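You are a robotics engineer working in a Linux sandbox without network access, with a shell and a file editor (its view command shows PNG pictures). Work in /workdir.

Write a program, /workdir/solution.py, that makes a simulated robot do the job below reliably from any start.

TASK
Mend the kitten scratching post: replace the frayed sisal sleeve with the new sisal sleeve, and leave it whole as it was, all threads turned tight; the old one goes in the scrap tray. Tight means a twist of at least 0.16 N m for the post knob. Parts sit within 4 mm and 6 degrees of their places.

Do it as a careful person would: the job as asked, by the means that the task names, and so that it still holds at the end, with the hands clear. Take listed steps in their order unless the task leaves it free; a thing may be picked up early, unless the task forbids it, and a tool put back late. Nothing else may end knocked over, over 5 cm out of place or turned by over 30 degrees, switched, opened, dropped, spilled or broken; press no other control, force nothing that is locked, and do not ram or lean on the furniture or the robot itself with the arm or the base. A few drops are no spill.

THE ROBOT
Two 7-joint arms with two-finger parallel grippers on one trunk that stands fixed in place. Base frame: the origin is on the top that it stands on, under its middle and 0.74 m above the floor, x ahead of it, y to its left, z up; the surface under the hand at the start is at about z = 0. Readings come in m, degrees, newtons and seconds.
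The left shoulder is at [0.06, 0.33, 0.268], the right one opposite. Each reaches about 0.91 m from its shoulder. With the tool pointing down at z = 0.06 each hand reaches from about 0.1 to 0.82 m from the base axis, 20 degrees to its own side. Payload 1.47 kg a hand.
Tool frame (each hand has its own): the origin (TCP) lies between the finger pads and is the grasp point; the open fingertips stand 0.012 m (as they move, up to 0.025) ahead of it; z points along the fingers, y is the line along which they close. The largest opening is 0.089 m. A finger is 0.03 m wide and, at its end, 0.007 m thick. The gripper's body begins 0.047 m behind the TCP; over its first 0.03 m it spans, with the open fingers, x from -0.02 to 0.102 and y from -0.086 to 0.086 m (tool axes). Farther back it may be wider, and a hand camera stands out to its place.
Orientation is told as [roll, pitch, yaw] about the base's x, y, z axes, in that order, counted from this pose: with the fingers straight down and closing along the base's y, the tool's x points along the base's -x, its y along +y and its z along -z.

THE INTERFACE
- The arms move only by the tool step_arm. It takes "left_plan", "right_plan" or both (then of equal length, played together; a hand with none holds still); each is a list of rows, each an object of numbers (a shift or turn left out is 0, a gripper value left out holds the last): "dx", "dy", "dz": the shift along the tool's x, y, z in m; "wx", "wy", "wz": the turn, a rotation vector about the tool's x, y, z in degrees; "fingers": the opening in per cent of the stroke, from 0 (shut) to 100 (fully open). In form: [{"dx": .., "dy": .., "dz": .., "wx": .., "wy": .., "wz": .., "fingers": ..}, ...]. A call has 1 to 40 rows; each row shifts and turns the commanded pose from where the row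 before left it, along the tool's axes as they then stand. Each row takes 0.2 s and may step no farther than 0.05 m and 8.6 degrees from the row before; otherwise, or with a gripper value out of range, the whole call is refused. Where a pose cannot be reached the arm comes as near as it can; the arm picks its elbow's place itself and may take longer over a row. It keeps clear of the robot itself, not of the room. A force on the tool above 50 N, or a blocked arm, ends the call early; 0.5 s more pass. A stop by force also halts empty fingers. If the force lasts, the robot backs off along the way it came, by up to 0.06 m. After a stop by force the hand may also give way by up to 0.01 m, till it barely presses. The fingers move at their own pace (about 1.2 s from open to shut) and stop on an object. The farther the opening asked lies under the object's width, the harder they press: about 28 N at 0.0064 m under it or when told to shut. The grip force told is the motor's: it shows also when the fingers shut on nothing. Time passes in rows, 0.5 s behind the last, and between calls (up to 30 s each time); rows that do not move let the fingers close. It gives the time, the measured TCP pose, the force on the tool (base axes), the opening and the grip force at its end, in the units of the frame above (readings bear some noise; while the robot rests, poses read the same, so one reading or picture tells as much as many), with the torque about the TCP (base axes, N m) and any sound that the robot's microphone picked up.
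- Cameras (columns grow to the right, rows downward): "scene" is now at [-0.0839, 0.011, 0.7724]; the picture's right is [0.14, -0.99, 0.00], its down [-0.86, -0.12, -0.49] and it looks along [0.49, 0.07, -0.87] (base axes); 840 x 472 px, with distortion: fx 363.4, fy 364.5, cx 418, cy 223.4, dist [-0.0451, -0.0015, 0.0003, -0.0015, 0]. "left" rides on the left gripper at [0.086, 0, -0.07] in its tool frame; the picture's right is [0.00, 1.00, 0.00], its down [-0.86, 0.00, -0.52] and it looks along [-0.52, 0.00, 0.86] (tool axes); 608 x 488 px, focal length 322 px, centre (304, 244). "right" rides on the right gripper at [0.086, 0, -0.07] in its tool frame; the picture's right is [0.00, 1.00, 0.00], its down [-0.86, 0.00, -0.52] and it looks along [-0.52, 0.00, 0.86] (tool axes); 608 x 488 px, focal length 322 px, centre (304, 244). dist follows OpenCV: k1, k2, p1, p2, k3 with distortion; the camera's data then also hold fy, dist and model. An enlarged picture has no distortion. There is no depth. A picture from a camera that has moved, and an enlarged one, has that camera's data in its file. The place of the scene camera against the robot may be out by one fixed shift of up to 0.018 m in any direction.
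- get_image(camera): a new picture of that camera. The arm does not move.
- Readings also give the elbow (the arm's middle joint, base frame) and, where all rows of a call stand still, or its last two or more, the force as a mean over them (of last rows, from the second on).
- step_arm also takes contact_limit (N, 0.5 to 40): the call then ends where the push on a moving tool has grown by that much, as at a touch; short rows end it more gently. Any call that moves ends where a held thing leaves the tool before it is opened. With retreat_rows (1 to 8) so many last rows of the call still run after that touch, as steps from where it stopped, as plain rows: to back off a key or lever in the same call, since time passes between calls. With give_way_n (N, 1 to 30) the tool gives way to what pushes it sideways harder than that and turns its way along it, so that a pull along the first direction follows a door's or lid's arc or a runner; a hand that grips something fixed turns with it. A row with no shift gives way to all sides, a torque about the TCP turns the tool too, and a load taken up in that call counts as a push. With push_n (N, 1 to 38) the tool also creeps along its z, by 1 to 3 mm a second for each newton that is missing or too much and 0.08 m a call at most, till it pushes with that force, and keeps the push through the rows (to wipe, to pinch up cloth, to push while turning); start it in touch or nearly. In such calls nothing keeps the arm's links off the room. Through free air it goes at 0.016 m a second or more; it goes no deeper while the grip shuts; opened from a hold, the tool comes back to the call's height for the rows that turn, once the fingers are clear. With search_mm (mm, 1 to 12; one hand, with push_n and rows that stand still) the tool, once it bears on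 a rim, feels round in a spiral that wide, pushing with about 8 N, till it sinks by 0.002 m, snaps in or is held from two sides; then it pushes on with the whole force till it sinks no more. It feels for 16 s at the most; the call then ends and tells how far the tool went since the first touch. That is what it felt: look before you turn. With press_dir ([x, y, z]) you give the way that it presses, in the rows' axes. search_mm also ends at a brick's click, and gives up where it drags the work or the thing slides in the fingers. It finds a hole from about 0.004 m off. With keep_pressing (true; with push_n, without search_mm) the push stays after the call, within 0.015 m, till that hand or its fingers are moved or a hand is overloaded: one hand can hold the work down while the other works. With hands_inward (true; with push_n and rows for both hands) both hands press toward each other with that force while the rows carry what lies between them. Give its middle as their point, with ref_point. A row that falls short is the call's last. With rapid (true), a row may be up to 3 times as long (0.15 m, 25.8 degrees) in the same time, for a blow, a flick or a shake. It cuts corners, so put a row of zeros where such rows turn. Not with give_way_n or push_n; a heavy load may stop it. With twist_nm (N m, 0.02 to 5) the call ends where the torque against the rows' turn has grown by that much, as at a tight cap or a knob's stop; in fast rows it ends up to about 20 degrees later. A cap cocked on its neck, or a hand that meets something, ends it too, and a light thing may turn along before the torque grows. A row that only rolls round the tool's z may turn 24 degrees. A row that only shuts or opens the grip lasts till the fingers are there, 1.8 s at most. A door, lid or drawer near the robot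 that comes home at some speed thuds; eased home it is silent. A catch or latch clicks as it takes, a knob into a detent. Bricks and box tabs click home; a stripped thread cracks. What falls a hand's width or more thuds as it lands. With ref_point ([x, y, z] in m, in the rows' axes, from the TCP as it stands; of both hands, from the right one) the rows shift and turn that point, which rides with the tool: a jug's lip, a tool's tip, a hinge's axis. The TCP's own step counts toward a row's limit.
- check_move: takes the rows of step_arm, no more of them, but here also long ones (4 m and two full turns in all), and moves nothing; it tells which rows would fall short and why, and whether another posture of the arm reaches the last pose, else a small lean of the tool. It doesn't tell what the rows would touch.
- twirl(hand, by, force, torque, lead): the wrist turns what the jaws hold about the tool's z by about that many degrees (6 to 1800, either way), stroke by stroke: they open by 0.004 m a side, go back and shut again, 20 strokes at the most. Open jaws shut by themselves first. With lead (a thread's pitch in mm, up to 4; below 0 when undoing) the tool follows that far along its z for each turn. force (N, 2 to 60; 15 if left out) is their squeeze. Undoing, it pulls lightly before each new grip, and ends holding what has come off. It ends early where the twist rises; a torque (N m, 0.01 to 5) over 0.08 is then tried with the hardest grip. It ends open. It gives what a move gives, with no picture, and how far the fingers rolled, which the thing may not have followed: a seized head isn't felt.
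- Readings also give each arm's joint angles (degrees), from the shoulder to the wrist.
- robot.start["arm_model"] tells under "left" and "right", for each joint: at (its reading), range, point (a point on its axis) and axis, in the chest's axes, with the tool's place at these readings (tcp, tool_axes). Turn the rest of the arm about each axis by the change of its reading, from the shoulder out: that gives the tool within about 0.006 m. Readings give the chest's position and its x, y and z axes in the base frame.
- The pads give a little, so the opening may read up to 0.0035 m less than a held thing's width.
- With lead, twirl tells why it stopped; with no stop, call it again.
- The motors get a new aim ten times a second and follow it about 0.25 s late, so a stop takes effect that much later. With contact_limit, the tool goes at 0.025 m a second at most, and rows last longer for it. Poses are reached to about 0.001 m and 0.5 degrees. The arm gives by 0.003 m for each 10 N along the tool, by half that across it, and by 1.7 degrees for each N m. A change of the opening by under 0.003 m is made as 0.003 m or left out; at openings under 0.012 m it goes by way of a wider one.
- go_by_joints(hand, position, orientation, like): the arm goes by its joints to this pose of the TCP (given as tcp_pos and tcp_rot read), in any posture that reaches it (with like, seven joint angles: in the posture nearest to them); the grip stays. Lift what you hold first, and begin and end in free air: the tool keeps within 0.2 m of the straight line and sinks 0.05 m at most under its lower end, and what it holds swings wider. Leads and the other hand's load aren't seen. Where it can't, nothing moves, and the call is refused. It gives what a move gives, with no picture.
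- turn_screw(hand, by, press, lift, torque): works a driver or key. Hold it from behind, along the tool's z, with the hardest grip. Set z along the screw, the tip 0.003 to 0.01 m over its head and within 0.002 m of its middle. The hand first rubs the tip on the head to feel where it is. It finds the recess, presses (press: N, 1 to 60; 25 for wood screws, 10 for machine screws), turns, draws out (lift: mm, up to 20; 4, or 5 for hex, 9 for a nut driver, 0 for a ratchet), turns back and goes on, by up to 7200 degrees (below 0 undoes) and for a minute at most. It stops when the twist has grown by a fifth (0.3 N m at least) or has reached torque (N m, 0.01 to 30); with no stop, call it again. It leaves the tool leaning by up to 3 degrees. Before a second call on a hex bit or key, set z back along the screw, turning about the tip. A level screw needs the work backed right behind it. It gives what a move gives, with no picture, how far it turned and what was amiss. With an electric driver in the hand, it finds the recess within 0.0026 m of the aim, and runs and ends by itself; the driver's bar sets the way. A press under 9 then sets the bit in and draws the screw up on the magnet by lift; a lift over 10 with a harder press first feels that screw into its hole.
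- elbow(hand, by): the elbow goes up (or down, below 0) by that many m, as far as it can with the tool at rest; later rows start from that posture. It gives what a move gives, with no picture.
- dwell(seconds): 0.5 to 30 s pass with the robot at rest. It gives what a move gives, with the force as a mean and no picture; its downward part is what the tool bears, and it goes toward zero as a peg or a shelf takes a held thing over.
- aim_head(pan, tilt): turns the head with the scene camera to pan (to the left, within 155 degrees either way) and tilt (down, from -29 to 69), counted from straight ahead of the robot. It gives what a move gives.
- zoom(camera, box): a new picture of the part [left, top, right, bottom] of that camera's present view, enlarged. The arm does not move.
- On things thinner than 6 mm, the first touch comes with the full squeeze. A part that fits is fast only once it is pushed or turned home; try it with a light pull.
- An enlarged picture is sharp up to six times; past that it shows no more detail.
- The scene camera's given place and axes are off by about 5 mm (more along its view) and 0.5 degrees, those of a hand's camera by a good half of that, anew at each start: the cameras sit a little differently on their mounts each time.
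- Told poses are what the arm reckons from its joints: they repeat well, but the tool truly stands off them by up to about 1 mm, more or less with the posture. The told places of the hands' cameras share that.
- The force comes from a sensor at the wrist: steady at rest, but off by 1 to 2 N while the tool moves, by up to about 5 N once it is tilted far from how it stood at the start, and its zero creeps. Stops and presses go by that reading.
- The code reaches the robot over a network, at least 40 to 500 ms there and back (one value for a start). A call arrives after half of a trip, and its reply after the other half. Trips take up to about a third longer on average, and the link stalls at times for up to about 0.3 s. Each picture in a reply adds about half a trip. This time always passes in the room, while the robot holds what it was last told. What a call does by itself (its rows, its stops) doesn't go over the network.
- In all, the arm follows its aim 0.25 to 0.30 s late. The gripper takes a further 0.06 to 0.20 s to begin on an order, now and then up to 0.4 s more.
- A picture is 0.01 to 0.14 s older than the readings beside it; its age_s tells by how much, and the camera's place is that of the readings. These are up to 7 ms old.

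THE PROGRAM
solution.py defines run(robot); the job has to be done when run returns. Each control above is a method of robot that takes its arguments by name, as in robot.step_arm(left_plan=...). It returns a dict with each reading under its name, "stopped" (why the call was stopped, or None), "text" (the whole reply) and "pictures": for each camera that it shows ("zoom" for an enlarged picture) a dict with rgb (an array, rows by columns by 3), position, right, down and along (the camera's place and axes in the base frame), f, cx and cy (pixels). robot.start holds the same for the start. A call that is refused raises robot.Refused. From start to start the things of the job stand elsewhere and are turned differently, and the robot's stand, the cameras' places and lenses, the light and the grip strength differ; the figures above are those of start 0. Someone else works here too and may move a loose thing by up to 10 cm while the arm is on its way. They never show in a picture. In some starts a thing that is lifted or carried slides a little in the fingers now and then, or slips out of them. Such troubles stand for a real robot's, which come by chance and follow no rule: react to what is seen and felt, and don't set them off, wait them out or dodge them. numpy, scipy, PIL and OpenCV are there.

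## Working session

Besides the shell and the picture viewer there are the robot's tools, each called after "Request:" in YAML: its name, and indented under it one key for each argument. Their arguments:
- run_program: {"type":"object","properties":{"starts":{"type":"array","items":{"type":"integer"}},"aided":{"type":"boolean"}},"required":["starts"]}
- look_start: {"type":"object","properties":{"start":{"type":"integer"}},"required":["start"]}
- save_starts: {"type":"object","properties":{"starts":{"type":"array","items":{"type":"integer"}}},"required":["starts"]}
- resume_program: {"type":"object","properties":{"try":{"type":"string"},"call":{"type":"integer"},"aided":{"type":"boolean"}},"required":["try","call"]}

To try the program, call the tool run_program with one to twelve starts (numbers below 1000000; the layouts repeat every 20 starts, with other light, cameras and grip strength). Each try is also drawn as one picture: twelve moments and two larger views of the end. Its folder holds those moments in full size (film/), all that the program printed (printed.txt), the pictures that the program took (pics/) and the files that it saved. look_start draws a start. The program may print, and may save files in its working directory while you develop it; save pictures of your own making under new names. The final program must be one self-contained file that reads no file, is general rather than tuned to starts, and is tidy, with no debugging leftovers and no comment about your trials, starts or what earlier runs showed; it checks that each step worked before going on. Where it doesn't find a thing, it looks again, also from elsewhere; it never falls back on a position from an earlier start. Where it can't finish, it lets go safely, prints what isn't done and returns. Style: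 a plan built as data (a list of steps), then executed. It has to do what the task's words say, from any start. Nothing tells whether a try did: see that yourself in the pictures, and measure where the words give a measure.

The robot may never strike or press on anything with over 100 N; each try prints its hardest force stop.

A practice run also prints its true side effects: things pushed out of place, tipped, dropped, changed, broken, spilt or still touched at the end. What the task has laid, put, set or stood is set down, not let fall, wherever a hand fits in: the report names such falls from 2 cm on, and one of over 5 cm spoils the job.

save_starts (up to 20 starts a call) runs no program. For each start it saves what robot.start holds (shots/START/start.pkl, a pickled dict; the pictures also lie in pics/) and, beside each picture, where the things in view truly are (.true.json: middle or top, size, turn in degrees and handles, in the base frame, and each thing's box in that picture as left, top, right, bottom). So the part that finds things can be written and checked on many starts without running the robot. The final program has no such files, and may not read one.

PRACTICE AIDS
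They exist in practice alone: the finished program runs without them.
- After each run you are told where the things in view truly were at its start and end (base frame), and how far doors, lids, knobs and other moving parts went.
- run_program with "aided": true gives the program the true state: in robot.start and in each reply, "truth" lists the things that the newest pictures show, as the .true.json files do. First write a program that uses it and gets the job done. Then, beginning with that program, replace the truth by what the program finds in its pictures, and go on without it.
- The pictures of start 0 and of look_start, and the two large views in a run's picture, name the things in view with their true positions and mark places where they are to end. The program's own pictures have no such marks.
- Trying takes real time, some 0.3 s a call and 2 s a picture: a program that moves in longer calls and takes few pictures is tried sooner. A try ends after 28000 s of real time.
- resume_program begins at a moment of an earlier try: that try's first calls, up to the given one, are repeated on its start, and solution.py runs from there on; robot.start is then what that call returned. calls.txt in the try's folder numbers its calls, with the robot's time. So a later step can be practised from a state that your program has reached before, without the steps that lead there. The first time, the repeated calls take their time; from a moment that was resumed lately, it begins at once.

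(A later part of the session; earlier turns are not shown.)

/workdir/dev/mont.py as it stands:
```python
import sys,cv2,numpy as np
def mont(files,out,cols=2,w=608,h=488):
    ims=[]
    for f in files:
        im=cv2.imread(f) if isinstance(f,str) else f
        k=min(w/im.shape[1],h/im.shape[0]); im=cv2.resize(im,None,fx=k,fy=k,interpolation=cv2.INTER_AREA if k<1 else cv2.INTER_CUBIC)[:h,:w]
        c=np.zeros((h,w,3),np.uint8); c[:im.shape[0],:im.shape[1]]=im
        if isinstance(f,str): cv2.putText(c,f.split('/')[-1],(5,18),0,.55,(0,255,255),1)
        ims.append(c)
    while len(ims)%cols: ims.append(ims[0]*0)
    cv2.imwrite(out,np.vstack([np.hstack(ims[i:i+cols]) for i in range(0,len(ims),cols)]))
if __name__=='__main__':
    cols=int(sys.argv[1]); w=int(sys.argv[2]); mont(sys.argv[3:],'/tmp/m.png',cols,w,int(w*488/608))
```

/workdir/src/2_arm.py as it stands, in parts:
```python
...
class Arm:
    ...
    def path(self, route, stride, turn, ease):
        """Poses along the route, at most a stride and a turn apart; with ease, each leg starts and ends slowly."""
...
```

Request:
run_program:
  starts: [172,173,174,175,176,177,178,179]

```text
start 172: the program ran to its end; ended at 998 s after 298 calls; force stops 0; side effects: none; picture: runs/044_start172/film.png
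truly, at the start (base frame, m): new sisal sleeve middle [0.228, 0.211, 0.085], turned -40.0 degrees; oak ring middle [0.29, 0.07, 0.19], turned -90.0 degrees; grooming brush ring middle [0.29, 0.07, 0.213], turned -90.0 degrees; toy arm middle [0.29, 0.07, 0.248], turned -90.0 degrees; post knob middle [0.29, 0.07, 0.257], turned -90.0 degrees; frayed sisal sleeve middle [0.29, 0.07, 0.107], turned -90.0 degrees; scrap tray inside top [0.29, -0.128, 0.014], turned -90.0 degrees
truly, at the end (base frame, m): new sisal sleeve middle [0.29, 0.07, 0.107], turned -81.0 degrees; oak ring middle [0.29, 0.07, 0.19], turned 128.0 degrees; grooming brush ring middle [0.29, 0.07, 0.213], turned -20.0 degrees; toy arm middle [0.29, 0.07, 0.248], turned -90.0 degrees; post knob middle [0.29, 0.07, 0.257], turned -87.0 degrees; frayed sisal sleeve middle [0.289, -0.127, 0.04], turned -90.0 degrees; scrap tray inside top [0.29, -0.128, 0.014], turned -90.0 degrees
The scratching post is mended.

start 173: the program ran to its end; ended at 897 s after 275 calls; force stops 0; side effects: none; picture: runs/044_start173/film.png
truly, at the start (base frame, m): new sisal sleeve middle [0.22, 0.257, 0.085], turned -110.0 degrees; oak ring middle [0.29, 0.07, 0.19], turned -90.0 degrees; grooming brush ring middle [0.29, 0.07, 0.213], turned -90.0 degrees; toy arm middle [0.29, 0.07, 0.248], turned -90.0 degrees; post knob middle [0.29, 0.07, 0.257], turned -90.0 degrees; frayed sisal sleeve middle [0.29, 0.07, 0.107], turned -90.0 degrees; scrap tray inside top [0.29, -0.128, 0.014], turned -90.0 degrees; scratching post leaflet middle [0.606, -0.04, 0.133], turned -94.0 degrees; kitten post foot middle [0.29, 0.07, 0.133], turned -90.0 degrees
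truly, at the end (base frame, m): new sisal sleeve middle [0.29, 0.07, 0.107], turned -77.0 degrees; oak ring middle [0.29, 0.07, 0.19], turned -96.0 degrees; grooming brush ring middle [0.29, 0.07, 0.213], turned -24.0 degrees; toy arm middle [0.29, 0.07, 0.248], turned -90.0 degrees; post knob middle [0.29, 0.07, 0.257], turned -73.0 degrees; frayed sisal sleeve middle [0.29, -0.128, 0.04], turned -90.0 degrees; scrap tray inside top [0.29, -0.128, 0.014], turned -90.0 degrees
The scratching post is mended.

start 174: the program ran to its end; ended at 1675 s after 378 calls; force stops 0; side effects: none; picture: runs/044_start174/film.png
truly, at the start (base frame, m): new sisal sleeve middle [0.313, 0.162, 0.085], turned -73.0 degrees; oak ring middle [0.29, 0.02, 0.19], turned -90.0 degrees; grooming brush ring middle [0.29, 0.02, 0.213], turned -90.0 degrees; toy arm middle [0.29, 0.02, 0.248], turned -90.0 degrees; post knob middle [0.29, 0.02, 0.257], turned -90.0 degrees; frayed sisal sleeve middle [0.29, 0.02, 0.107], turned -90.0 degrees; scrap tray inside top [0.29, -0.178, 0.014], turned -90.0 degrees; scratching post leaflet middle [0.562, 0.132, 0.133], turned -103.0 degrees; kitten post foot middle [0.29, 0.02, 0.133], turned -90.0 degrees; mending board middle [0.29, 0.02, 0.005], turned -90.0 degrees
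truly, at the end (base frame, m): new sisal sleeve middle [0.291, 0.019, 0.107], turned 1.0 degrees; oak ring middle [0.291, 0.019, 0.19], turned -20.0 degrees; grooming brush ring middle [0.291, 0.019, 0.213], turned -116.0 degrees; toy arm middle [0.291, 0.019, 0.248], turned -91.0 degrees; post knob middle [0.463, 0.214, 0.018], turned 45.0 degrees; frayed sisal sleeve middle [0.29, -0.177, 0.04], turned -98.0 degrees; scrap tray inside top [0.29, -0.178, 0.014], turned -90.0 degrees
screw the post knob on tight: turning the post knob: the grip shut on nothing
screw the post knob on tight: turning the post knob: it turns too hard, or the strokes slip, at about 0.19 N m
screw the post knob on tight: turning the post knob: it turns too hard, or the strokes slip, at about 0.18 N m
screw the post knob on tight: turning the post knob: it turns too hard, or the strokes slip, at about 0.23 N m
screw the post knob on tight: turning the post knob: it turns too hard, or the strokes slip, at about 0.21 N m
screw the post knob on tight: turning the post knob: it turns too hard, or the strokes slip, at about 0.20 N m
screw the post knob on tight: turning the post knob: it turns too hard, or the strokes slip, at about 0.19 N m
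Not done: screw the post knob on tight; take the hands clear

start 175: the program ran to its end; ended at 919 s after 283 calls; force stops 0; side effects: none; picture: runs/044_start175/film.png
truly, at the start (base frame, m): new sisal sleeve middle [0.322, 0.21, 0.085], turned -43.0 degrees; oak ring middle [0.29, 0.02, 0.19], turned -90.0 degrees; grooming brush ring middle [0.29, 0.02, 0.213], turned -90.0 degrees; toy arm middle [0.29, 0.02, 0.248], turned -90.0 degrees; post knob middle [0.29, 0.02, 0.257], turned -90.0 degrees; frayed sisal sleeve middle [0.29, 0.02, 0.107], turned -90.0 degrees; scrap tray inside top [0.29, -0.178, 0.014], turned -90.0 degrees; kitten post foot middle [0.29, 0.02, 0.133], turned -90.0 degrees
truly, at the end (base frame, m): new sisal sleeve middle [0.29, 0.019, 0.107], turned -24.0 degrees; oak ring middle [0.29, 0.019, 0.19], turned 89.0 degrees; grooming brush ring middle [0.29, 0.019, 0.213], turned -114.0 degrees; toy arm middle [0.29, 0.02, 0.248], turned -90.0 degrees; post knob middle [0.29, 0.02, 0.257], turned -153.0 degrees; frayed sisal sleeve middle [0.291, -0.178, 0.04], turned -89.0 degrees; scrap tray inside top [0.29, -0.178, 0.014], turned -90.0 degrees
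The scratching post is mended.

start 176: the program ran to its end; ended at 1005 s after 314 calls; force stops 0; side effects: none; picture: runs/044_start176/film.png
truly, at the start (base frame, m): new sisal sleeve middle [0.229, 0.301, 0.085], turned 41.0 degrees; oak ring middle [0.29, 0.12, 0.19], turned -90.0 degrees; grooming brush ring middle [0.29, 0.12, 0.213], turned -90.0 degrees; toy arm middle [0.29, 0.12, 0.248], turned -90.0 degrees; post knob middle [0.29, 0.12, 0.257], turned -90.0 degrees; frayed sisal sleeve middle [0.29, 0.12, 0.107], turned -90.0 degrees; scrap tray inside top [0.29, -0.078, 0.014], turned -90.0 degrees
truly, at the end (base frame, m): new sisal sleeve middle [0.29, 0.121, 0.107], turned 73.0 degrees; oak ring middle [0.29, 0.12, 0.19], turned 112.0 degrees; grooming brush ring middle [0.291, 0.121, 0.213], turned -81.0 degrees; toy arm middle [0.29, 0.121, 0.248], turned -90.0 degrees; post knob middle [0.29, 0.121, 0.257], turned 122.0 degrees; frayed sisal sleeve middle [0.291, -0.078, 0.04], turned -90.0 degrees; scrap tray inside top [0.29, -0.078, 0.014], turned -90.0 degrees
put the new sleeve on: the part has left the fingers
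The scratching post is mended.

start 177: the program ran to its end; ended at 977 s after 291 calls; force stops 0; side effects: none; picture: runs/044_start177/film.png
truly, at the start (base frame, m): new sisal sleeve middle [0.276, 0.215, 0.085], turned -43.0 degrees; oak ring middle [0.29, 0.07, 0.19], turned -90.0 degrees; grooming brush ring middle [0.29, 0.07, 0.213], turned -90.0 degrees; toy arm middle [0.29, 0.07, 0.248], turned -90.0 degrees; post knob middle [0.29, 0.07, 0.257], turned -90.0 degrees; frayed sisal sleeve middle [0.29, 0.07, 0.107], turned -90.0 degrees; scrap tray inside top [0.29, -0.128, 0.014], turned -90.0 degrees; scratching post leaflet middle [0.563, 0.097, 0.133], turned -92.0 degrees; kitten post foot middle [0.29, 0.07, 0.133], turned -90.0 degrees; scrap tray middle [0.29, -0.128, 0.026], turned -90.0 degrees
truly, at the end (base frame, m): new sisal sleeve middle [0.289, 0.07, 0.107], turned -16.0 degrees; oak ring middle [0.29, 0.07, 0.19], turned -124.0 degrees; grooming brush ring middle [0.29, 0.069, 0.213], turned -54.0 degrees; toy arm middle [0.29, 0.07, 0.248], turned -90.0 degrees; post knob middle [0.29, 0.07, 0.257], turned -99.0 degrees; frayed sisal sleeve middle [0.29, -0.128, 0.04], turned -91.0 degrees; scrap tray inside top [0.29, -0.128, 0.014], turned -90.0 degrees
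The scratching post is mended.

start 178: the program ran to its end; ended at 1164 s after 367 calls; force stops 0; side effects: none; picture: runs/044_start178/film.png
truly, at the start (base frame, m): new sisal sleeve middle [0.25, 0.217, 0.085], turned 65.0 degrees; oak ring middle [0.29, 0.07, 0.19], turned -90.0 degrees; grooming brush ring middle [0.29, 0.07, 0.213], turned -90.0 degrees; toy arm middle [0.29, 0.07, 0.248], turned -90.0 degrees; post knob middle [0.29, 0.07, 0.257], turned -90.0 degrees; frayed sisal sleeve middle [0.29, 0.07, 0.107], turned -90.0 degrees; scrap tray inside top [0.29, -0.128, 0.014], turned -90.0 degrees
truly, at the end (base frame, m): new sisal sleeve middle [0.29, 0.071, 0.107], turned 80.0 degrees; oak ring middle [0.29, 0.07, 0.19], turned -93.0 degrees; grooming brush ring middle [0.29, 0.071, 0.213], turned 123.0 degrees; toy arm middle [0.29, 0.071, 0.248], turned -90.0 degrees; post knob middle [0.29, 0.071, 0.257], turned -51.0 degrees; frayed sisal sleeve middle [0.291, -0.137, 0.04], turned -90.0 degrees; scrap tray inside top [0.29, -0.128, 0.014], turned -90.0 degrees
screw the post knob on tight: the post knob does not find the rod
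The scratching post is mended.

start 179: the program ran to its end; ended at 1108 s after 323 calls; force stops 0; side effects: none; picture: runs/044_start179/film.png
truly, at the start (base frame, m): new sisal sleeve middle [0.334, 0.324, 0.085], turned -17.0 degrees; oak ring middle [0.29, 0.07, 0.19], turned -90.0 degrees; grooming brush ring middle [0.29, 0.07, 0.213], turned -90.0 degrees; toy arm middle [0.29, 0.07, 0.248], turned -90.0 degrees; post knob middle [0.29, 0.07, 0.257], turned -90.0 degrees; frayed sisal sleeve middle [0.29, 0.07, 0.107], turned -90.0 degrees; scrap tray inside top [0.29, -0.128, 0.014], turned -90.0 degrees
truly, at the end (base frame, m): new sisal sleeve middle [0.29, 0.07, 0.107], turned -13.0 degrees; oak ring middle [0.29, 0.071, 0.19], turned 28.0 degrees; grooming brush ring middle [0.29, 0.07, 0.213], turned -138.0 degrees; toy arm middle [0.29, 0.07, 0.248], turned -90.0 degrees; post knob middle [0.29, 0.07, 0.257], turned 148.0 degrees; frayed sisal sleeve middle [0.291, -0.129, 0.04], turned -90.0 degrees; scrap tray inside top [0.29, -0.128, 0.014], turned -90.0 degrees
lay the brush ring aside: the part has left the fingers
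The scratching post is mended.
```

```bash
cd /workdir; for s in 174 178; do mkdir -p keep/044_start$s; cp runs/044_start$s/pics/* keep/044_start$s/; done; awk '$1>=240 && $1<=312 {printf "%s %s %s;", $1,$2,substr($4,1,5)}' runs/044_start174/calls.txt; echo; ls keep/044_start174 | grep png | awk -F_ '$1>=255' | sed 's/.png//' | tr '\n' ' '; grep -n "def knob_as_seen" -A26 src/3_vision.py
```

```text
240 782.9 step_;241 784.6 step_;242 786.1 step_;243 787.2 step_;244 789.5 step_;245 791.0 step_;246 792.5 step_;247 793.8 step_;248 795.9 step_;249 797.0 step_;250 799.2 step_;251 800.9 step_;252 802.5 step_;253 804.6 step_;254 805.0 get_i;255 805.5 get_i;256 809.0 get_i;257 812.0 check;258 816.9 step_;259 817.4 get_i;260 818.9 step_;261 822.8 step_;262 823.2 get_i;263 825.3 step_;264 825.6 get_i;265 828.3 step_;266 828.7 get_i;267 830.0 check;268 835.1 step_;269 835.5 get_i;270 836.6 get_i;271 837.2 get_i;272 841.6 step_;273 843.9 step_;274 845.1 step_;275 847.5 step_;276 849.1 step_;277 850.3 step_;278 852.5 step_;279 854.0 step_;280 855.1 step_;281 857.2 step_;282 858.7 step_;283 859.8 step_;284 861.9 step_;285 863.5 step_;286 864.7 step_;287 866.8 step_;288 868.3 step_;289 869.5 step_;290 871.5 step_;291 873.0 step_;292 874.5 step_;293 876.3 step_;294 877.8 step_;295 879.0 step_;296 881.3 step_;297 882.8 step_;298 884.1 step_;299 886.2 step_;300 887.7 step_;301 889.1 step_;302 891.2 step_;303 914.1 twirl;304 916.0 step_;305 917.9 step_;306 918.5 check;307 924.2 step_;308 925.3 check;309 932.3 step_;310 932.6 get_i;311 933.3 get_i;312 937.5 step_;
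256_right 257_scene 258_right 276_scene 277_right 278_right 281_right 284_right 286_right 288_right 291_right 292_scene 293_right 334_scene 335_right 346_scene 347_right 358_scene 359_right 370_scene 371_right 388_scene 389_right 401_scene 402_left 287:def knob_as_seen(place, view):
288-    """The knob's place, turned over if need be: the end with the dark hole is its underside."""
289-    facing = unit(view.camera.centre - place.centre) @ place.axis
290-    circles = [ring(radius, np.sign(facing) * KNOB.height / 2, np.arange(0, 360, 30)) for radius in (0.0015, 0.008)]
291-    middle, round_it = np.median(sample(view.tones, view.project(place.points(np.array(circles)))[0])[..., 0], 1)
292-    print('  hole %.2f facing %.2f' % (round_it - middle, facing))  # DEV
293-    if abs(facing) > 0.35 and (round_it - middle > 0.25) == (facing > 0):
294-        return place @ Place.at((0, 0), 0, roll=180)
295-    return place
296-
297-
298-def moved(place, numbers, axes=np.eye(3)):
299-    """The place shifted, and turned about its centre, by rows of six numbers that count along these axes."""
300-    change = nudge(numbers)
301-    return Place(place.centre + change.centre @ axes.T, axes @ change.axes @ axes.T @ place.axes)
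302-
303-
304-def refine(measure, place, freedom, axes=np.eye(3), finest=FINE):
305-    """The best place near this one and its score, by drawing ever closer lots. Freedom is their first spread."""
306-    mean, factor = np.zeros(6), np.eye(6)
307-    for tolerance in [*np.geomspace(1.5 * np.median(freedom[:3]), finest, 6), *[finest] * np.count_nonzero(freedom)]:
308-        lots = mean + np.vstack([0 * mean, RANDOM.standard_normal((200, 6)) @ factor.T])
309-        scores = measure(moved(place, lots * freedom, axes), tolerance) - 0.002 * lots ** 2 @ np.sign(freedom)
310-        best, weights = lots[np.argsort(-scores)[:25]], np.linspace(1, 0.1, 25) ** 2
311-        mean = np.average(best, 0, weights)
312-        factor = np.linalg.cholesky(np.cov(best.T, aweights=weights) + 0.1 * factor @ factor.T)
313-    place = moved(place, mean * freedom, axes)
```

```bash
cd /workdir/keep/044_start174 && python3 /workdir/dev/mont.py 4 400 281_right.png 284_right.png 286_right.png 288_right.png 293_right.png 334_scene.png 335_right.png 389_right.png; cp /tmp/m.png /tmp/m1.png; awk '$1>312 {printf "%s %s %s;", $1,$2,substr($4,1,5)}' /workdir/runs/044_start174/calls.txt; echo; ls | grep png | awk -F_ '$1>50 && $1<90' | sed 's/.png//' | tr '\n' ' '
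```

```text
313 940.2 step_;314 969.4 twirl;315 971.1 step_;316 973.2 step_;317 973.8 check;318 979.5 step_;319 980.8 check;320 986.0 step_;321 986.4 get_i;322 987.1 get_i;323 990.7 step_;324 993.5 step_;325 1024.2 twirl;326 1026.0 step_;327 1028.1 step_;328 1028.7 check;329 1034.2 step_;330 1035.2 check;331 1040.9 step_;332 1041.3 get_i;333 1041.9 get_i;334 1046.5 step_;335 1049.3 step_;336 1080.1 twirl;337 1081.7 step_;338 1083.9 step_;339 1084.5 check;340 1090.0 step_;341 1091.1 check;342 1096.7 step_;343 1097.0 get_i;344 1097.6 get_i;345 1101.7 step_;346 1104.4 step_;347 1171.5 twirl;348 1236.5 twirl;349 1324.1 twirl;350 1406.4 twirl;351 1407.9 step_;352 1409.9 step_;353 1410.4 check;354 1417.3 step_;355 1418.4 check;356 1425.3 step_;357 1425.7 get_i;358 1426.3 get_i;359 1430.2 step_;360 1433.0 step_;361 1496.5 twirl;362 1533.4 twirl;363 1535.1 step_;364 1537.0 step_;365 1537.5 check;366 1543.0 step_;367 1544.0 check;368 1551.0 step_;369 1551.4 get_i;370 1552.1 get_i;371 1556.0 step_;372 1558.9 step_;373 1627.1 twirl;374 1665.2 twirl;375 1666.8 step_;376 1668.8 step_;377 1669.3 check;378 1674.8 step_;
051_right 054_right 058_scene 059_right 069_right 071_right 079_right 082_scene 083_right 084_right 088_right 
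```

View /tmp/m1.png

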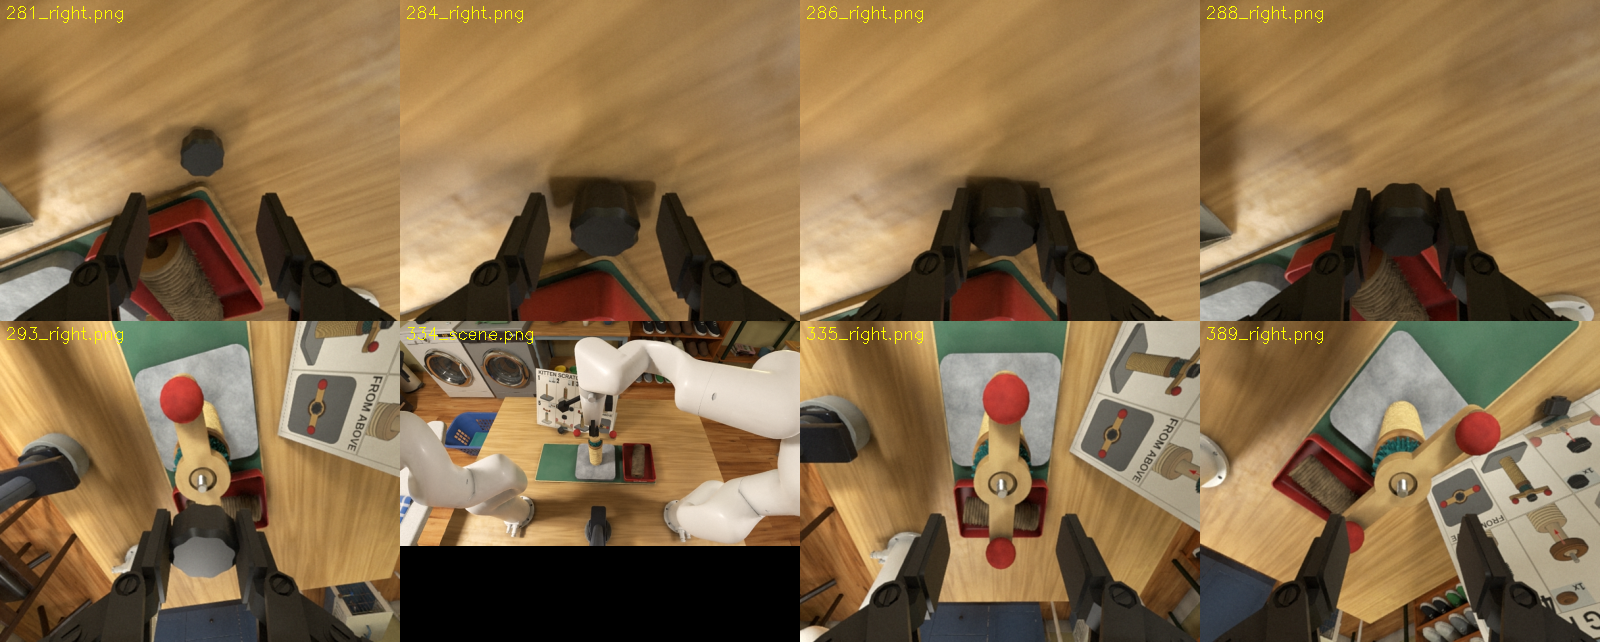

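```bash
cd /workdir; cat > dev/probes.py <<'E'
import sys,glob,re
for r in sys.argv[1:]:
    out=[]
    for d in sorted(glob.glob(f'/workdir/runs/{r}_start*')):
        c=''.join({'step_arm':'s','twirl':'t','get_image':'g','check_move':'c'}.get(l.split()[3],'o') for l in open(d+'/calls.txt'))
        k=[(len(m)+0)//3 for m in re.findall(r'ggg(s+)t',c)]
        o=[len(m) for m in re.findall(r'ggg(s{7,})g',c)]
        out.append(f"{d.split('start')[1]}:{k}{o}".replace(' ',''))
    print(r,' '.join(out))
E
python3 dev/probes.py 031 035 036 039 040 043 044; sed -n 1,285p src/3_vision.py | grep -v "# DEV$"
```

```text
031 112:[1][10,9,9,9] 113:[1][9,9,14,9] 114:[1][9,9,9,9] 115:[1][9,9,9,9,9] 116:[2,2][9,10,14,10,9] 117:[1][9,9,14,9] 118:[2][9,9,9,10] 119:[1][9,9,9,9] 120:[1][9,9,10,9] 121:[1][9,9,9,9] 122:[1][10,9,9,9] 123:[][]
035 0:[1][9,9,13,9] 102:[1][9,9,9,9] 105:[1][9,9,9,9] 115:[2][9,9,9,8] 116:[2][10,9,17,9] 120:[1][9,9,9,9] 123:[1][9,9,9,9] 13:[1][9,9,9,9] 23:[2][9,10,9,9,9] 5:[2][9,9,9,10] 6:[5][9,9,14,9] 7:[1,1][9,9,9,9,9,9]
036 124:[1][9,9,9,9] 125:[2][9,8,9,9,9] 126:[2][9,9,9,9] 127:[2][9,9,10,9] 128:[1][9,9,9,9] 129:[1][10,9,9,9] 130:[1][10,9,13,9] 131:[1][9,9,9,9] 132:[2][9,9,10,9] 133:[1][9,9,10,9] 134:[1][9,9,9,9] 135:[][]
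039 136:[2][9,9,10,9] 137:[1][9,9,9,9] 138:[2][9,9,9,9] 139:[1][9,9,14,9] 140:[2][9,9,9,10] 141:[1][9,9,9,9] 142:[1][9,8,9,9,9] 143:[1][9,9,9] 144:[1][9,9,9,9] 145:[1][9,9,9,9] 146:[2][9,9,9,9] 147:[1][9,9,9,9]
040 148:[1][9,9,9,9] 149:[1][9,9,9,9] 150:[2][9,10,9,9] 151:[1][9,9,9,9,9] 152:[2][9,9,17,9] 153:[1][9,9,10,9] 154:[1][9,9,9,9] 155:[][] 156:[1][9,9,9,10] 157:[2][9,9,25,10] 158:[2][9,8,9,9,9,9] 159:[1][9,9,20,9]
043 160:[6][9,9,9,9] 161:[2][9,9,9,9] 162:[1][9,9,10,9] 163:[1][9,9,30,9] 164:[2,1][9,9,9,9,9,9] 165:[2][9,9,13,9] 166:[2][9,9,9,9] 167:[4][9,9,9,9] 168:[1][9,9,10,9] 169:[1][9,9,9,9] 170:[8][9,13,9,9] 171:[2][9,9,13,9]
044 172:[1][10,9,9,9] 173:[1][10,9,9,9] 174:[10][9,9,9,17] 175:[1][10,9,9,9] 176:[2][9,10,9,14] 177:[1][9,9,14,9] 178:[2][9,9,9,9,60] 179:[2][9,9,9,9]
# --------------------------------------------------------------------------------------------- vision

RANDOM = np.random.default_rng(0)
FINE, FINEST = 0.0013, 0.0006    # how closely outlines are held against edges
UNMOVED = Place(np.zeros(3), np.eye(3))
NO_BALLS = np.zeros((0, 4))


def nudge(numbers):
    """A place made of a shift and a rotation vector."""
    return Place(numbers[..., :3], Rotation.from_rotvec(numbers[..., 3:], degrees=True).as_matrix())


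def sample(image, pixels):
    """The image's values at rows of pixel positions; zero outside it."""
    return cv2.remap(image, np.clip(pixels, -9, 2000).astype(np.float32), None, cv2.INTER_LINEAR)


class View:
    """A picture with its camera, its edges and colours, and what stands in its way."""

    def __init__(self, name, picture, eyes):
        self.name, self.eyes = name, eyes
        self.robot_balls = np.vstack([arm.body() for arm in eyes.arms])
        axes = np.column_stack([picture[key] for key in ("right", "down", "along")])
        self.told = Place(np.array(picture["position"]), axes)
        self.focal = np.array([picture["f"], picture.get("fy") or picture["f"]])
        self.middle = np.array([picture["cx"], picture["cy"]]) - 0.5
        rgb = np.asarray(picture["rgb"], np.float32)
        if picture.get("dist") is not None:
            lens = np.vstack([np.column_stack([np.diag(self.focal), self.middle]), [0, 0, 1]])
            distortion = np.array(picture["dist"], float)
            maps = cv2.initUndistortRectifyMap(lens, distortion, None, lens, rgb.shape[1::-1], cv2.CV_32F)
            rgb = cv2.remap(rgb, *maps, cv2.INTER_LINEAR, borderMode=cv2.BORDER_REPLICATE)
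        red, green, blue = np.moveaxis(np.log(rgb + 10), 2, 0)
        self.tones = np.dstack([(red + green + blue) / 3, red - green, blue - green])
        self.edge_maps = {}
        self.hide(NO_BALLS)

    @property
    def camera(self):
        return self.told @ self.eyes.mounts.get(self.name, UNMOVED)

    def project(self, points):
        """Pixel positions and depths."""
        camera = self.camera
        local = (points - camera.centre) @ camera.axes
        return self.middle + self.focal * local[..., :2] / np.maximum(local[..., 2:], 1e-4), local[..., 2]

    def hide(self, balls):
        """Take all that lies behind the robot or these balls as unseen."""
        balls = np.vstack([self.robot_balls, balls])
        self.depth = np.full(self.tones.shape[:2], 9.0, np.float32)
        rims, depths = self.project(ball_rims(balls[:, :3], balls[:, 3], self.camera.centre))
        for index in np.argsort(-depths.mean(1)):
            if depths[index].min() > 0.005:
                cv2.fillConvexPoly(self.depth, np.round(rims[index]).astype(np.int32), float(depths[index].mean()))

    def sees(self, pixels, depths):
        return sample(self.depth, np.round(pixels)) > np.maximum(depths, 0.01)

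    def edge_map(self, level):
        """At 1 / 2 ** level of the size: on edges, a unit vector at twice the angle of their normal."""
        if level not in self.edge_maps:
            tones = self.tones * np.float32([1.0, 1.5, 1.0])
            for _ in range(level):
                tones = cv2.pyrDown(tones)
            tones = cv2.GaussianBlur(tones, (0, 0), 0.5 if level else 1.0)
            across, down = (cv2.Sobel(tones, -1, *order, scale=1 / 8) for order in ((1, 0), (0, 1)))
            power = (across ** 2 + down ** 2).sum(2)
            doubled = np.dstack([(across ** 2 - down ** 2).sum(2), 2 * (across * down).sum(2)])
            self.edge_maps[level] = doubled / (cv2.dilate(power, np.ones((3, 3)), iterations=2) + 0.025 ** 2)[..., None]
        return self.edge_maps[level]

    def edges_at(self, pixels, depths, tolerance):
        """The edges at rows of pixel positions, in a picture whose pixels span about the tolerance."""
        level = int(np.clip(np.round(np.log2(self.focal[0] * tolerance / max(np.median(depths[0]), 0.05))), 0, 3))
        return sample(self.edge_map(level), pixels / 2 ** level)

    def edges_along(self, lines, tolerance):
        """For each segment of these lines: how well an edge follows it (-1 to 1), whether it is in view, and its
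        direction as a complex number of twice the angle."""
        pixels, depths = self.project(lines)
        middles, directions = (pixels[:, 1:] + pixels[:, :-1]) / 2, (unit(np.diff(pixels, axis=1)) @ [1, 1j]) ** 2
        edges = self.edges_at(middles, depths.T, tolerance)
        fits = -edges[..., 0] * directions.real - edges[..., 1] * directions.imag
        return fits, self.sees(middles, depths[:, 1:]), directions

    def tones_at(self, points):
        """For rows of points, the tones shown there and whether they are in view."""
        pixels, depths = self.project(points)
        return sample(self.tones, pixels), self.sees(pixels, depths)

    def colour_at(self, points, colour):
        """For rows of points, how well the colour is shown there (0 to 1) and whether they are in view."""
        (tones, shows), (low, high) = self.tones_at(points), np.float32(colour).T + self.eyes.casts.get(self.name, 0)
        return np.clip(0.5 + np.minimum(tones - low, high - tones).min(2) / 0.1, 0, 1), shows


def ring(radius, z, angles):
    """Points on a circle round the z axis."""
    return np.stack(np.broadcast_arrays(*np.moveaxis(radius * heading(angles), -1, 0), z), -1)


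def ball_rims(centres, radii, eye, count=32):
    """The circles along which balls are seen against their background."""
    sight, radii = centres - eye, np.asarray(radii)[..., None]
    share = np.minimum((radii / norm(sight)[..., None]) ** 2, 1)
    across = unit(np.cross(sight, [0.6, 0.8, 0.1]))
    plane = np.stack([across, np.cross(unit(sight), across)], -2) * (radii * np.sqrt(1 - share))[..., None]
    return (centres - share * sight)[..., None, :] + heading(np.linspace(0, 360, count + 1)) @ plane


def barrel_outline(part, places, eye):
    """The rim and the bore of a round body's near end, and the line round its flanks and far end."""
    sight = eye - places.centre
    along = (sight * places.axis).sum(1, keepdims=True)
    axis, out = places.axis * np.sign(along), sight - along * places.axis
    facing = Place(places.centre, np.stack([unit(out), np.cross(axis, unit(out)), axis], -1))
    widest = max(part.radius, part.width / 2)
    flank = np.degrees(np.arccos(widest / np.maximum(norm(out), widest)))[:, None]
    end, angles = part.height / 2 - part.bevel, np.linspace(-180, 180, 21)
    end_shows = np.clip(8 * (abs(along) - end) / norm(sight)[:, None], 0, 1)
    side = np.linspace(end, -end, 2 + int(part.height / 0.012))[:-1]
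    sweep = np.pad(np.linspace(-1, 1, 9), len(side), "edge")
    far = ring(widest, np.r_[side, [-end] * 9, side[::-1]], flank * sweep)
    return [(facing.points(ring(part.radius, end, angles)), np.maximum(end_shows, abs(angles[1:] - 9) < flank)),
            (facing.points(ring(part.bore, end, angles)), end_shows * (part.bore > 0)),
            (facing.points(far), flank / 90)]


def behind_bar(places, points, eye):
    """For rows of points, whether they belong to the toy arm's balls and its bar hides them from the eye."""
    local, sight = (((each - places.centre[:, None]) @ places.axes)[..., 1:] for each in (points, eye))
    aside = abs(local[..., 0] * sight[..., 1] - local[..., 1] * sight[..., 0])
    return (aside < abs(sight) @ [TOY.height / 2, TOY_BAR_WIDTH / 2]) & (sight[..., 1] < 0) & (local[..., 1] > 0.001)


def toy_outline(places, eye):
    """The lines of the toy arm's hub and balls, and the edges of the bar between them."""
    lines = barrel_outline(TOY, places, eye)
    for rim in np.moveaxis(ball_rims(places.points(TOY_BALLS), BALL.radius, eye), 1, 0):
        lines.append((rim, 1.0 - behind_bar(places, rim[:, 1:], eye)))
    sight = ((eye - places.centre)[:, None] @ places.axes)[:, 0, 1:]
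    for y, z in grid([TOY_BAR_WIDTH / 2, -TOY_BAR_WIDTH / 2], [TOY.height / 2, -TOY.height / 2]):
        along = np.linspace(-0.052, 0.052, 15)
        shows = (sight * [y, z] > 0).any(1, keepdims=True) * (abs(along[1:] + along[:-1]) > 2 * TOY.radius)
        lines.append((places.points(grid(along, [y], [z])), 1.0 * shows))
    return lines


def slab_points(slab, plan):
    """The points on the slab's upper face over these points of its ground plan."""
    if slab is LEAFLET:
        up = (plan[:, 1:] / slab.half[1] + 1) / 2
        return np.hstack([plan[:, :1], up * [LEAFLET_RIDGE, 0] + (up - 1) * [slab.half[1], slab.top - LEAFLET_HEM]])
    return np.insert(plan, 2, 0, 1)


def slab_outline(slab, places, eye):
    """The line round a slab's upper face and, for those on the board, the one round its base."""
    quarter, bend = np.divmod(np.arange(14), 3)
    bends = np.sign(heading(90 * quarter + 45)) * np.subtract(slab.half, slab.corner)
    bends += slab.corner * heading(90 * quarter + 45 * bend)
    counts = np.where(bend == 2, 10, 1)
    plan = np.vstack([np.linspace(*stretch, endpoint=False) for stretch in zip(bends, bends[1:], counts)])
    top = places.points(slab_points(slab, plan))
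    normal, sight = unit(np.cross(top[:, 12] - top[:, 0], top[:, 24] - top[:, 0])), unit(eye - top[:, 1:])
    lines = [(top, np.clip(2 * (normal[:, None] * sight).sum(2), 0, 1))]
    if slab in (FOOT, TRAY):
        outward = unit(np.cross(np.diff(top, axis=1), [0, 0, 1]))
        lines.append((top - [0, 0, slab.top - BOARD.top], np.clip(4 * (outward * sight).sum(2), 0, 1)))
    return lines


def outline(thing, places, eye):
    """Lines along which the thing shows edges to the eye, for each of these places, with their weights."""
    if isinstance(thing, Slab):
        return slab_outline(thing, places, eye)
    if thing is BALL:
        return [(ball_rims(places.centre, BALL.radius, eye), 1.0)]
    return toy_outline(places, eye) if thing is TOY else barrel_outline(thing, places, eye)


def skin(thing):
    """Points of the thing, in its own axes, at which its colour shows from any side."""
    if isinstance(thing, Slab):
        return slab_points(thing, (np.arange(0.5, 24)[:, None] * [1 / 24, 0.382] % 1 - 0.5) * 1.9 * thing.half)
    if thing in (TOY, BALL):
        centres = TOY_BALLS if thing is TOY else np.zeros((1, 3))
        return np.vstack(centres[:, None] + 0.75 * BALL.radius * np.vstack([np.eye(3), -np.eye(3)]))
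    return ring(0.75 * thing.radius, np.linspace(-0.9, 0.9, 12) * (thing.height / 2 - thing.bevel), np.arange(12) * 150)


def cover(thing):
    """Balls, in the thing's own axes, behind which nothing can be seen."""
    if thing is LEAFLET:
        plan = grid(np.linspace(-0.9, 0.9, 11), np.linspace(-0.85, 0.85, 8)) * thing.half
        return np.insert(slab_points(thing, plan), 3, 0.028, 1)
    return part_balls(thing) - [0, 0, 0, 0.002] if isinstance(thing, Part) else NO_BALLS


def colour_share(thing, views, places, marks):
    """For each place, the share of these marks at which the views show the thing's colour, as far as it can show."""
    points = places.points(marks)
    fits, shows = np.concatenate([view.colour_at(points, thing.colour) for view in views], 2)
    if thing is TOY:
        hidden = np.hstack([behind_bar(places, points, view.camera.centre) for view in views])
        fits, shows = np.where(hidden, 1.0, fits), shows * np.where(hidden, 0.05, 1.0)
    return (shows * fits).sum(1) / (shows.sum(1) + 0.3)


def outline_score(thing, views, places, tolerance):
    """For each place, how well edges follow the outline. For a part, edges that all run one way count little."""
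    scores = witnesses = 0
    for view in views:
        followed = seen = whole = followed_way = seen_way = 0
        for line, weight in outline(thing, places, view.camera.centre):
            fits, shows, directions = view.edges_along(line, tolerance)
            shown = weight * shows
            whole += np.broadcast_to(weight, shows.shape).sum(1)
            seen += shown.sum(1)
            seen_way += (shown * directions).sum(1)
            followed += (shown * fits).sum(1)
            followed_way += (shown * fits * directions).sum(1)
        one_sided = 0.85 * abs(followed_way - seen_way * followed / (seen + 1)) * isinstance(thing, Part)
        enough = np.maximum(32, 0.6 * whole)
        scores += (followed - one_sided) / (np.maximum(seen, enough) + 4)
        witnesses += np.minimum(seen / enough, 1)
    return scores / np.maximum(witnesses, min(1 + len(views), 4) / 2)


def matcher(thing, views):
    """A measure of how well the views show the thing at given places: about 0.5 where it is, about 0 elsewhere.

    The leaflet's colour must end at its edges, and the toy arm's must not show on its bar.
    """
    marks, bar = skin(thing), grid([-0.044, -0.032, 0.032, 0.044], [0], [0])
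    beside = np.vstack([grid([-1.12, 1.12], [-0.9, -0.5]), grid(np.linspace(-0.9, 0.9, 6), [-1.2])]) * LEAFLET.half

    def measure(places, tolerance):
        coloured, scores = colour_share(thing, views, places, marks), np.zeros(len(places.z))
        if thing is LEAFLET:
            coloured *= 1 - colour_share(thing, views, places, slab_points(LEAFLET, beside))
        if thing is TOY:
            coloured *= np.minimum(1.4 - colour_share(thing, views, places, bar), 1)
        if (coloured > 0.3).any():
            scores[coloured > 0.3] = outline_score(thing, views, places[coloured > 0.3], tolerance)
        return (scores + 0.2) * coloured - 0.2

    return measure


def tracker(part, first_place, first_view, view):
    """A measure of how well, at given places, the view repeats the pattern that the part first showed: 1 at best."""
    angles, shares = np.arange(1200) * 137.5, np.linspace(-0.5, 0.5, 1200)
    on_end, ends = np.arange(1200) % 2 * (part.height < part.width), np.sign(shares) * part.height / 2
    points = np.where(on_end[:, None], ring(part.radius * abs(2 * shares[:, None]) ** 0.5, ends, angles),
                      ring(part.radius - 0.001, shares * part.height, angles))
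    normals = points * np.where(on_end[:, None], [0, 0, 1], [1, 1, 0])
    eye = (first_place.inverse() @ first_view.camera).centre
    points = points[(normals * (eye - points)).sum(1) > 0]
    if part is TOY:
        points = np.vstack([points, *ball_rims(TOY_BALLS, [BALL.radius] * 2, eye, 100)])
    pixels, depths = first_view.project(first_place[None].points(points))

    def measure(places, tolerance):
        pattern = first_view.edges_at(pixels, depths, tolerance) * first_view.sees(pixels, depths)[..., None]
        edges = view.edges_at(view.project(places.points(points))[0], depths, tolerance)
        return (edges * pattern).sum((1, 2)) / ((pattern ** 2).sum() + 1)

    return measure


def novelty(before, after):
    """A measure, for rows of points, of how two views from one place differ there: 1 all, -1 not at all, 0 unseen."""
    difference = cv2.GaussianBlur(after.tones - before.tones, (0, 0), 1.0)
    change = np.clip(norm(difference - np.median(difference, (0, 1))) / 0.035 - 2, -1, 1)

    def measure(points):
        pixels, depths = after.project(points)
        return (sample(change, pixels) * after.sees(pixels, depths)).mean(1)

    return measure
```

```bash
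cd /workdir && ls keep/044_start178 | grep png | awk -F_ '$1>=255' | sed 's/.png//' | tr '\n' ' '; echo; cat keep/044_start174/293_right.json; echo; cat dev/vlib.py | head -40; sed -n '/^class Eyes/,$p' src/3_vision.py | grep -v "# DEV$"
```

```text
255_right 256_scene 257_right 267_scene 268_right 269_right 272_right 275_right 277_right 279_right 282_right 283_scene 284_right 347_right 348_scene 349_right 356_right 362_left 366_left 368_left 370_left 373_left 374_scene 375_left 389_scene 390_left 391_left 394_zoom 
{"position": [0.3093, 0.1033, 0.3927], "right": [0.972, -0.2349, 0.0], "down": [-0.2018, -0.8349, 0.512], "along": [-0.1203, -0.4976, -0.859], "f": 321.8, "cx": 304.0, "cy": 244.0, "age_s": 0.031}
import sys,glob; sys.path.insert(0,'/workdir/dev')
from common import *; from mont import mont
np.set_printoptions(suppress=True,precision=3,linewidth=200)
for f in sorted(glob.glob('/workdir/src/*.py')): exec(compile(open(f).read(),f,'exec'))
TRUE={KNOB:'post knob',TOY:'toy arm',BRUSH:'grooming brush ring',OAK:'oak ring',OLD:'frayed sisal sleeve',NEW:'new sisal sleeve',TRAY:'scrap tray inside',LEAFLET:'scratching post leaflet'}
class _R: start=load(0)[0]
LINK=Link(_R); ARMS=[Arm(LINK,h) for h in('right','left')]
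def view(e,eyes):
    LINK.now=e['now']; return View(e['args']['camera'],pic(e),eyes or Eyes(LINK,ARMS))
def true(e,p):
    t=e['truth'][TRUE[p]]; c=t.get('centre',t.get('top')); tilt=t.get('tilt',0)
    return Place.at(c[:2],c[2]-.0125*(p is TOY) if isinstance(p,Part) else p.top,t['yaw']+(90 if p is TRAY else 0),90*round(tilt/90))
def bgr(e):
    p=pic(e); im=p['rgb'][:,:,::-1].copy()
    if 'dist' in p: im=cv2.undistort(im,np.array([[p['f'],0,p['cx']-.5],[0,p['fy'],p['cy']-.5],[0,0,1]]),p['dist'])
    return im
import pickle
MOUNTS={r:{n:nudge(x) for n,x in m.items()} for r,m in pickle.load(open('/workdir/dev/mounts.pkl','rb')).items()}
def draw(im,v,th,pl,col=(0,255,255),k=1,o=(0,0)):
    for line,w in outline(th,pl[None],v.camera.centre):
        px,d=v.project(line); w=np.broadcast_to(w,(1,line.shape[1]-1))[0]; m=(px[0,1:]+px[0,:-1])/2; s=v.sees(m[None],d[:,1:])[0]
        for a,ww,ss in zip(m,w,s):
            if ww>.05 and abs(a).max()<3000: cv2.circle(im,tuple(np.round(16*((a-o+.5)*k-.5)).astype(int)),24,col if ss else (255,0,0),-1,cv2.LINE_AA,4)
    return im
def crop(e,v,th,*pls,size=400,text=''):
    px=np.vstack([v.project(l)[0][0] for l,w in outline(th,pls[0][None],v.camera.centre)]); im=bgr(e); px=np.clip(px,0,im.shape[1::-1])
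    c=(px.min(0)+px.max(0))/2; r=max(np.ptp(px,axis=0).max()*.58,12); o=np.round(c-r); k=size/(2*r)
    out=cv2.warpAffine(im,np.array([[k,0,(.5-o[0])*k-.5],[0,k,(.5-o[1])*k-.5]]),(size,size),flags=cv2.INTER_CUBIC)
    for pl,col in zip(pls,[(0,255,255),(255,0,255)]): draw(out,v,th,pl,col,k,o)
    cv2.putText(out,text,(3,14),0,.5,(0,0,0),3); cv2.putText(out,text,(3,14),0,.5,(255,255,255),1); return out
import io,contextlib,time
@contextlib.contextmanager
def quiet():
    b=io.StringIO()
    with contextlib.redirect_stdout(b): yield b
def setup(run):
    L=runpics(run); b=Bench(LINK,ARMS); M=b.eyes
    S=[view(e,M) for e in L if e['args']['camera']=='scene'][:2]; H=[view(e,M) for e in L if e['tag'] in('hand','calib')][:8]
    with quiet() as b.said: b.survey(S[:1]); b.arms=[a for a in ARMS if any(h.name==a.side for h in H)]; b.calibrate(H+S); b.arms=ARMS
    return L,b,H,S
class Eyes:
    """The cameras, how each sits off its told place, and the cast of its colours."""

    def __init__(self, link, arms):
        self.link, self.arms, self.mounts, self.casts = link, arms, {}, {}
        self.glances = cycle(np.add(link.now["head pan, tilt"], [(0, -7), (0, 0), (25, -5), (-25, -5)]).tolist())
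        self.wide = None

    def view(self, call, camera, **arguments):
        picture, = self.link.call(call, camera=camera, **arguments)["pictures"].values()
        return View(camera, picture, self)

    def hand(self, arm):
        return self.view("get_image", arm.side)

    def scene(self):
        self.wide = self.view("get_image", "scene")
        return self.wide

    def glance(self):
        """A picture from the scene camera, each time with the head turned another way."""
        pan, tilt = next(self.glances)
        self.link.call("aim_head", pan=pan, tilt=tilt)
        white = np.array([[*arm.shoulder, z] for arm in self.arms for z in np.linspace(0.05, 0.3, 30)])
        tones, _ = self.scene().tones_at(white[None])
        self.balance("scene", tones[tones[..., 0] > 0])
        return self.wide

    def balance(self, camera, tones):
        """Learn a camera's colour cast from the tones that it shows of a white or grey thing."""
        if len(tones) > 10:
            self.casts[camera] = np.float32([0, *(np.median(tones[:, 1:], 0) - NEUTRAL)])

    def closer(self, point, radius):
        """An enlarged picture from the scene camera."""
        pixel, depth = self.wide.project(point)
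        size = np.array(self.wide.tones.shape[1::-1]) - 1
        half = min(self.wide.focal[0] * radius / max(depth, 0.1), size[1] / 2)
        pixel = np.clip(pixel, half, size - half)
        return self.view("zoom", "scene", box=[int(number) for number in (*(pixel - half), *(pixel + half))])

    def calibrate(self, post, sightings):
        """Find the post's place and the cameras' mounts that best agree with the sightings.

        A sighting is a view, a point in the post's axes, and where that view alone makes this point out to be.
        """
        names = sorted({view.name for view, _, _ in sightings})
        usual = np.ravel([[0.012 if name == "scene" else 0.004] * 3 + [0.3] * 3 for name in names])

        def unpack(numbers):
            place = Place.at(post.xy + 0.01 * numbers[:2], post.z, post.yaw + numbers[2])
            return place, dict(zip(names, map(nudge, (numbers[3:] * usual).reshape(-1, 6))))

        def misfits(numbers):
            place, mounts = unpack(numbers)
            rows = [numbers[3:]]
            for view, point, seen in sightings:
                ought = ((view.told @ mounts[view.name]).inverse() @ place).points(point)[0]
                seen = view.camera.inverse().points(seen)[0]
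                rows.append((ought / ought[2] - seen / seen[2])[:2] * view.focal / 0.7)
                rows.append([(norm(ought) / norm(seen) - 1) / 0.01])
            return np.concatenate(rows)

        solved = least_squares(misfits, np.zeros(3 + len(usual)), loss="soft_l1")
        if np.percentile(abs(solved.fun), 85) > 4:
            raise Trouble("the pictures of the post disagree")
        post, mounts = unpack(solved.x)
        self.mounts.update(mounts)
        return post
```

```bash
cd /workdir && python3 - <<'E'
import cv2,sys,numpy as np
sys.path.insert(0,'dev'); from mont import mont
L=[('174','284_right'),('174','286_right'),('174','293_right'),('174','335_right'),('178','275_right'),('178','277_right'),('178','284_right'),('178','347_right'),('178','366_left'),('178','368_left'),('178','375_left'),('178','391_left')]
out=[]
for s,n in L:
    im=cv2.imread(f'keep/044_start{s}/{n}.png')[190:410,194:414]
    im=np.clip(255*(im/255.)**.6,0,255).astype(np.uint8); im=cv2.resize(im,(400,400),interpolation=cv2.INTER_CUBIC); cv2.putText(im,s+' '+n,(4,16),0,.55,(0,255,255),1); out.append(im)
mont(out,'/tmp/m.png',4,400,400)
E
```

```text
(no output)
```

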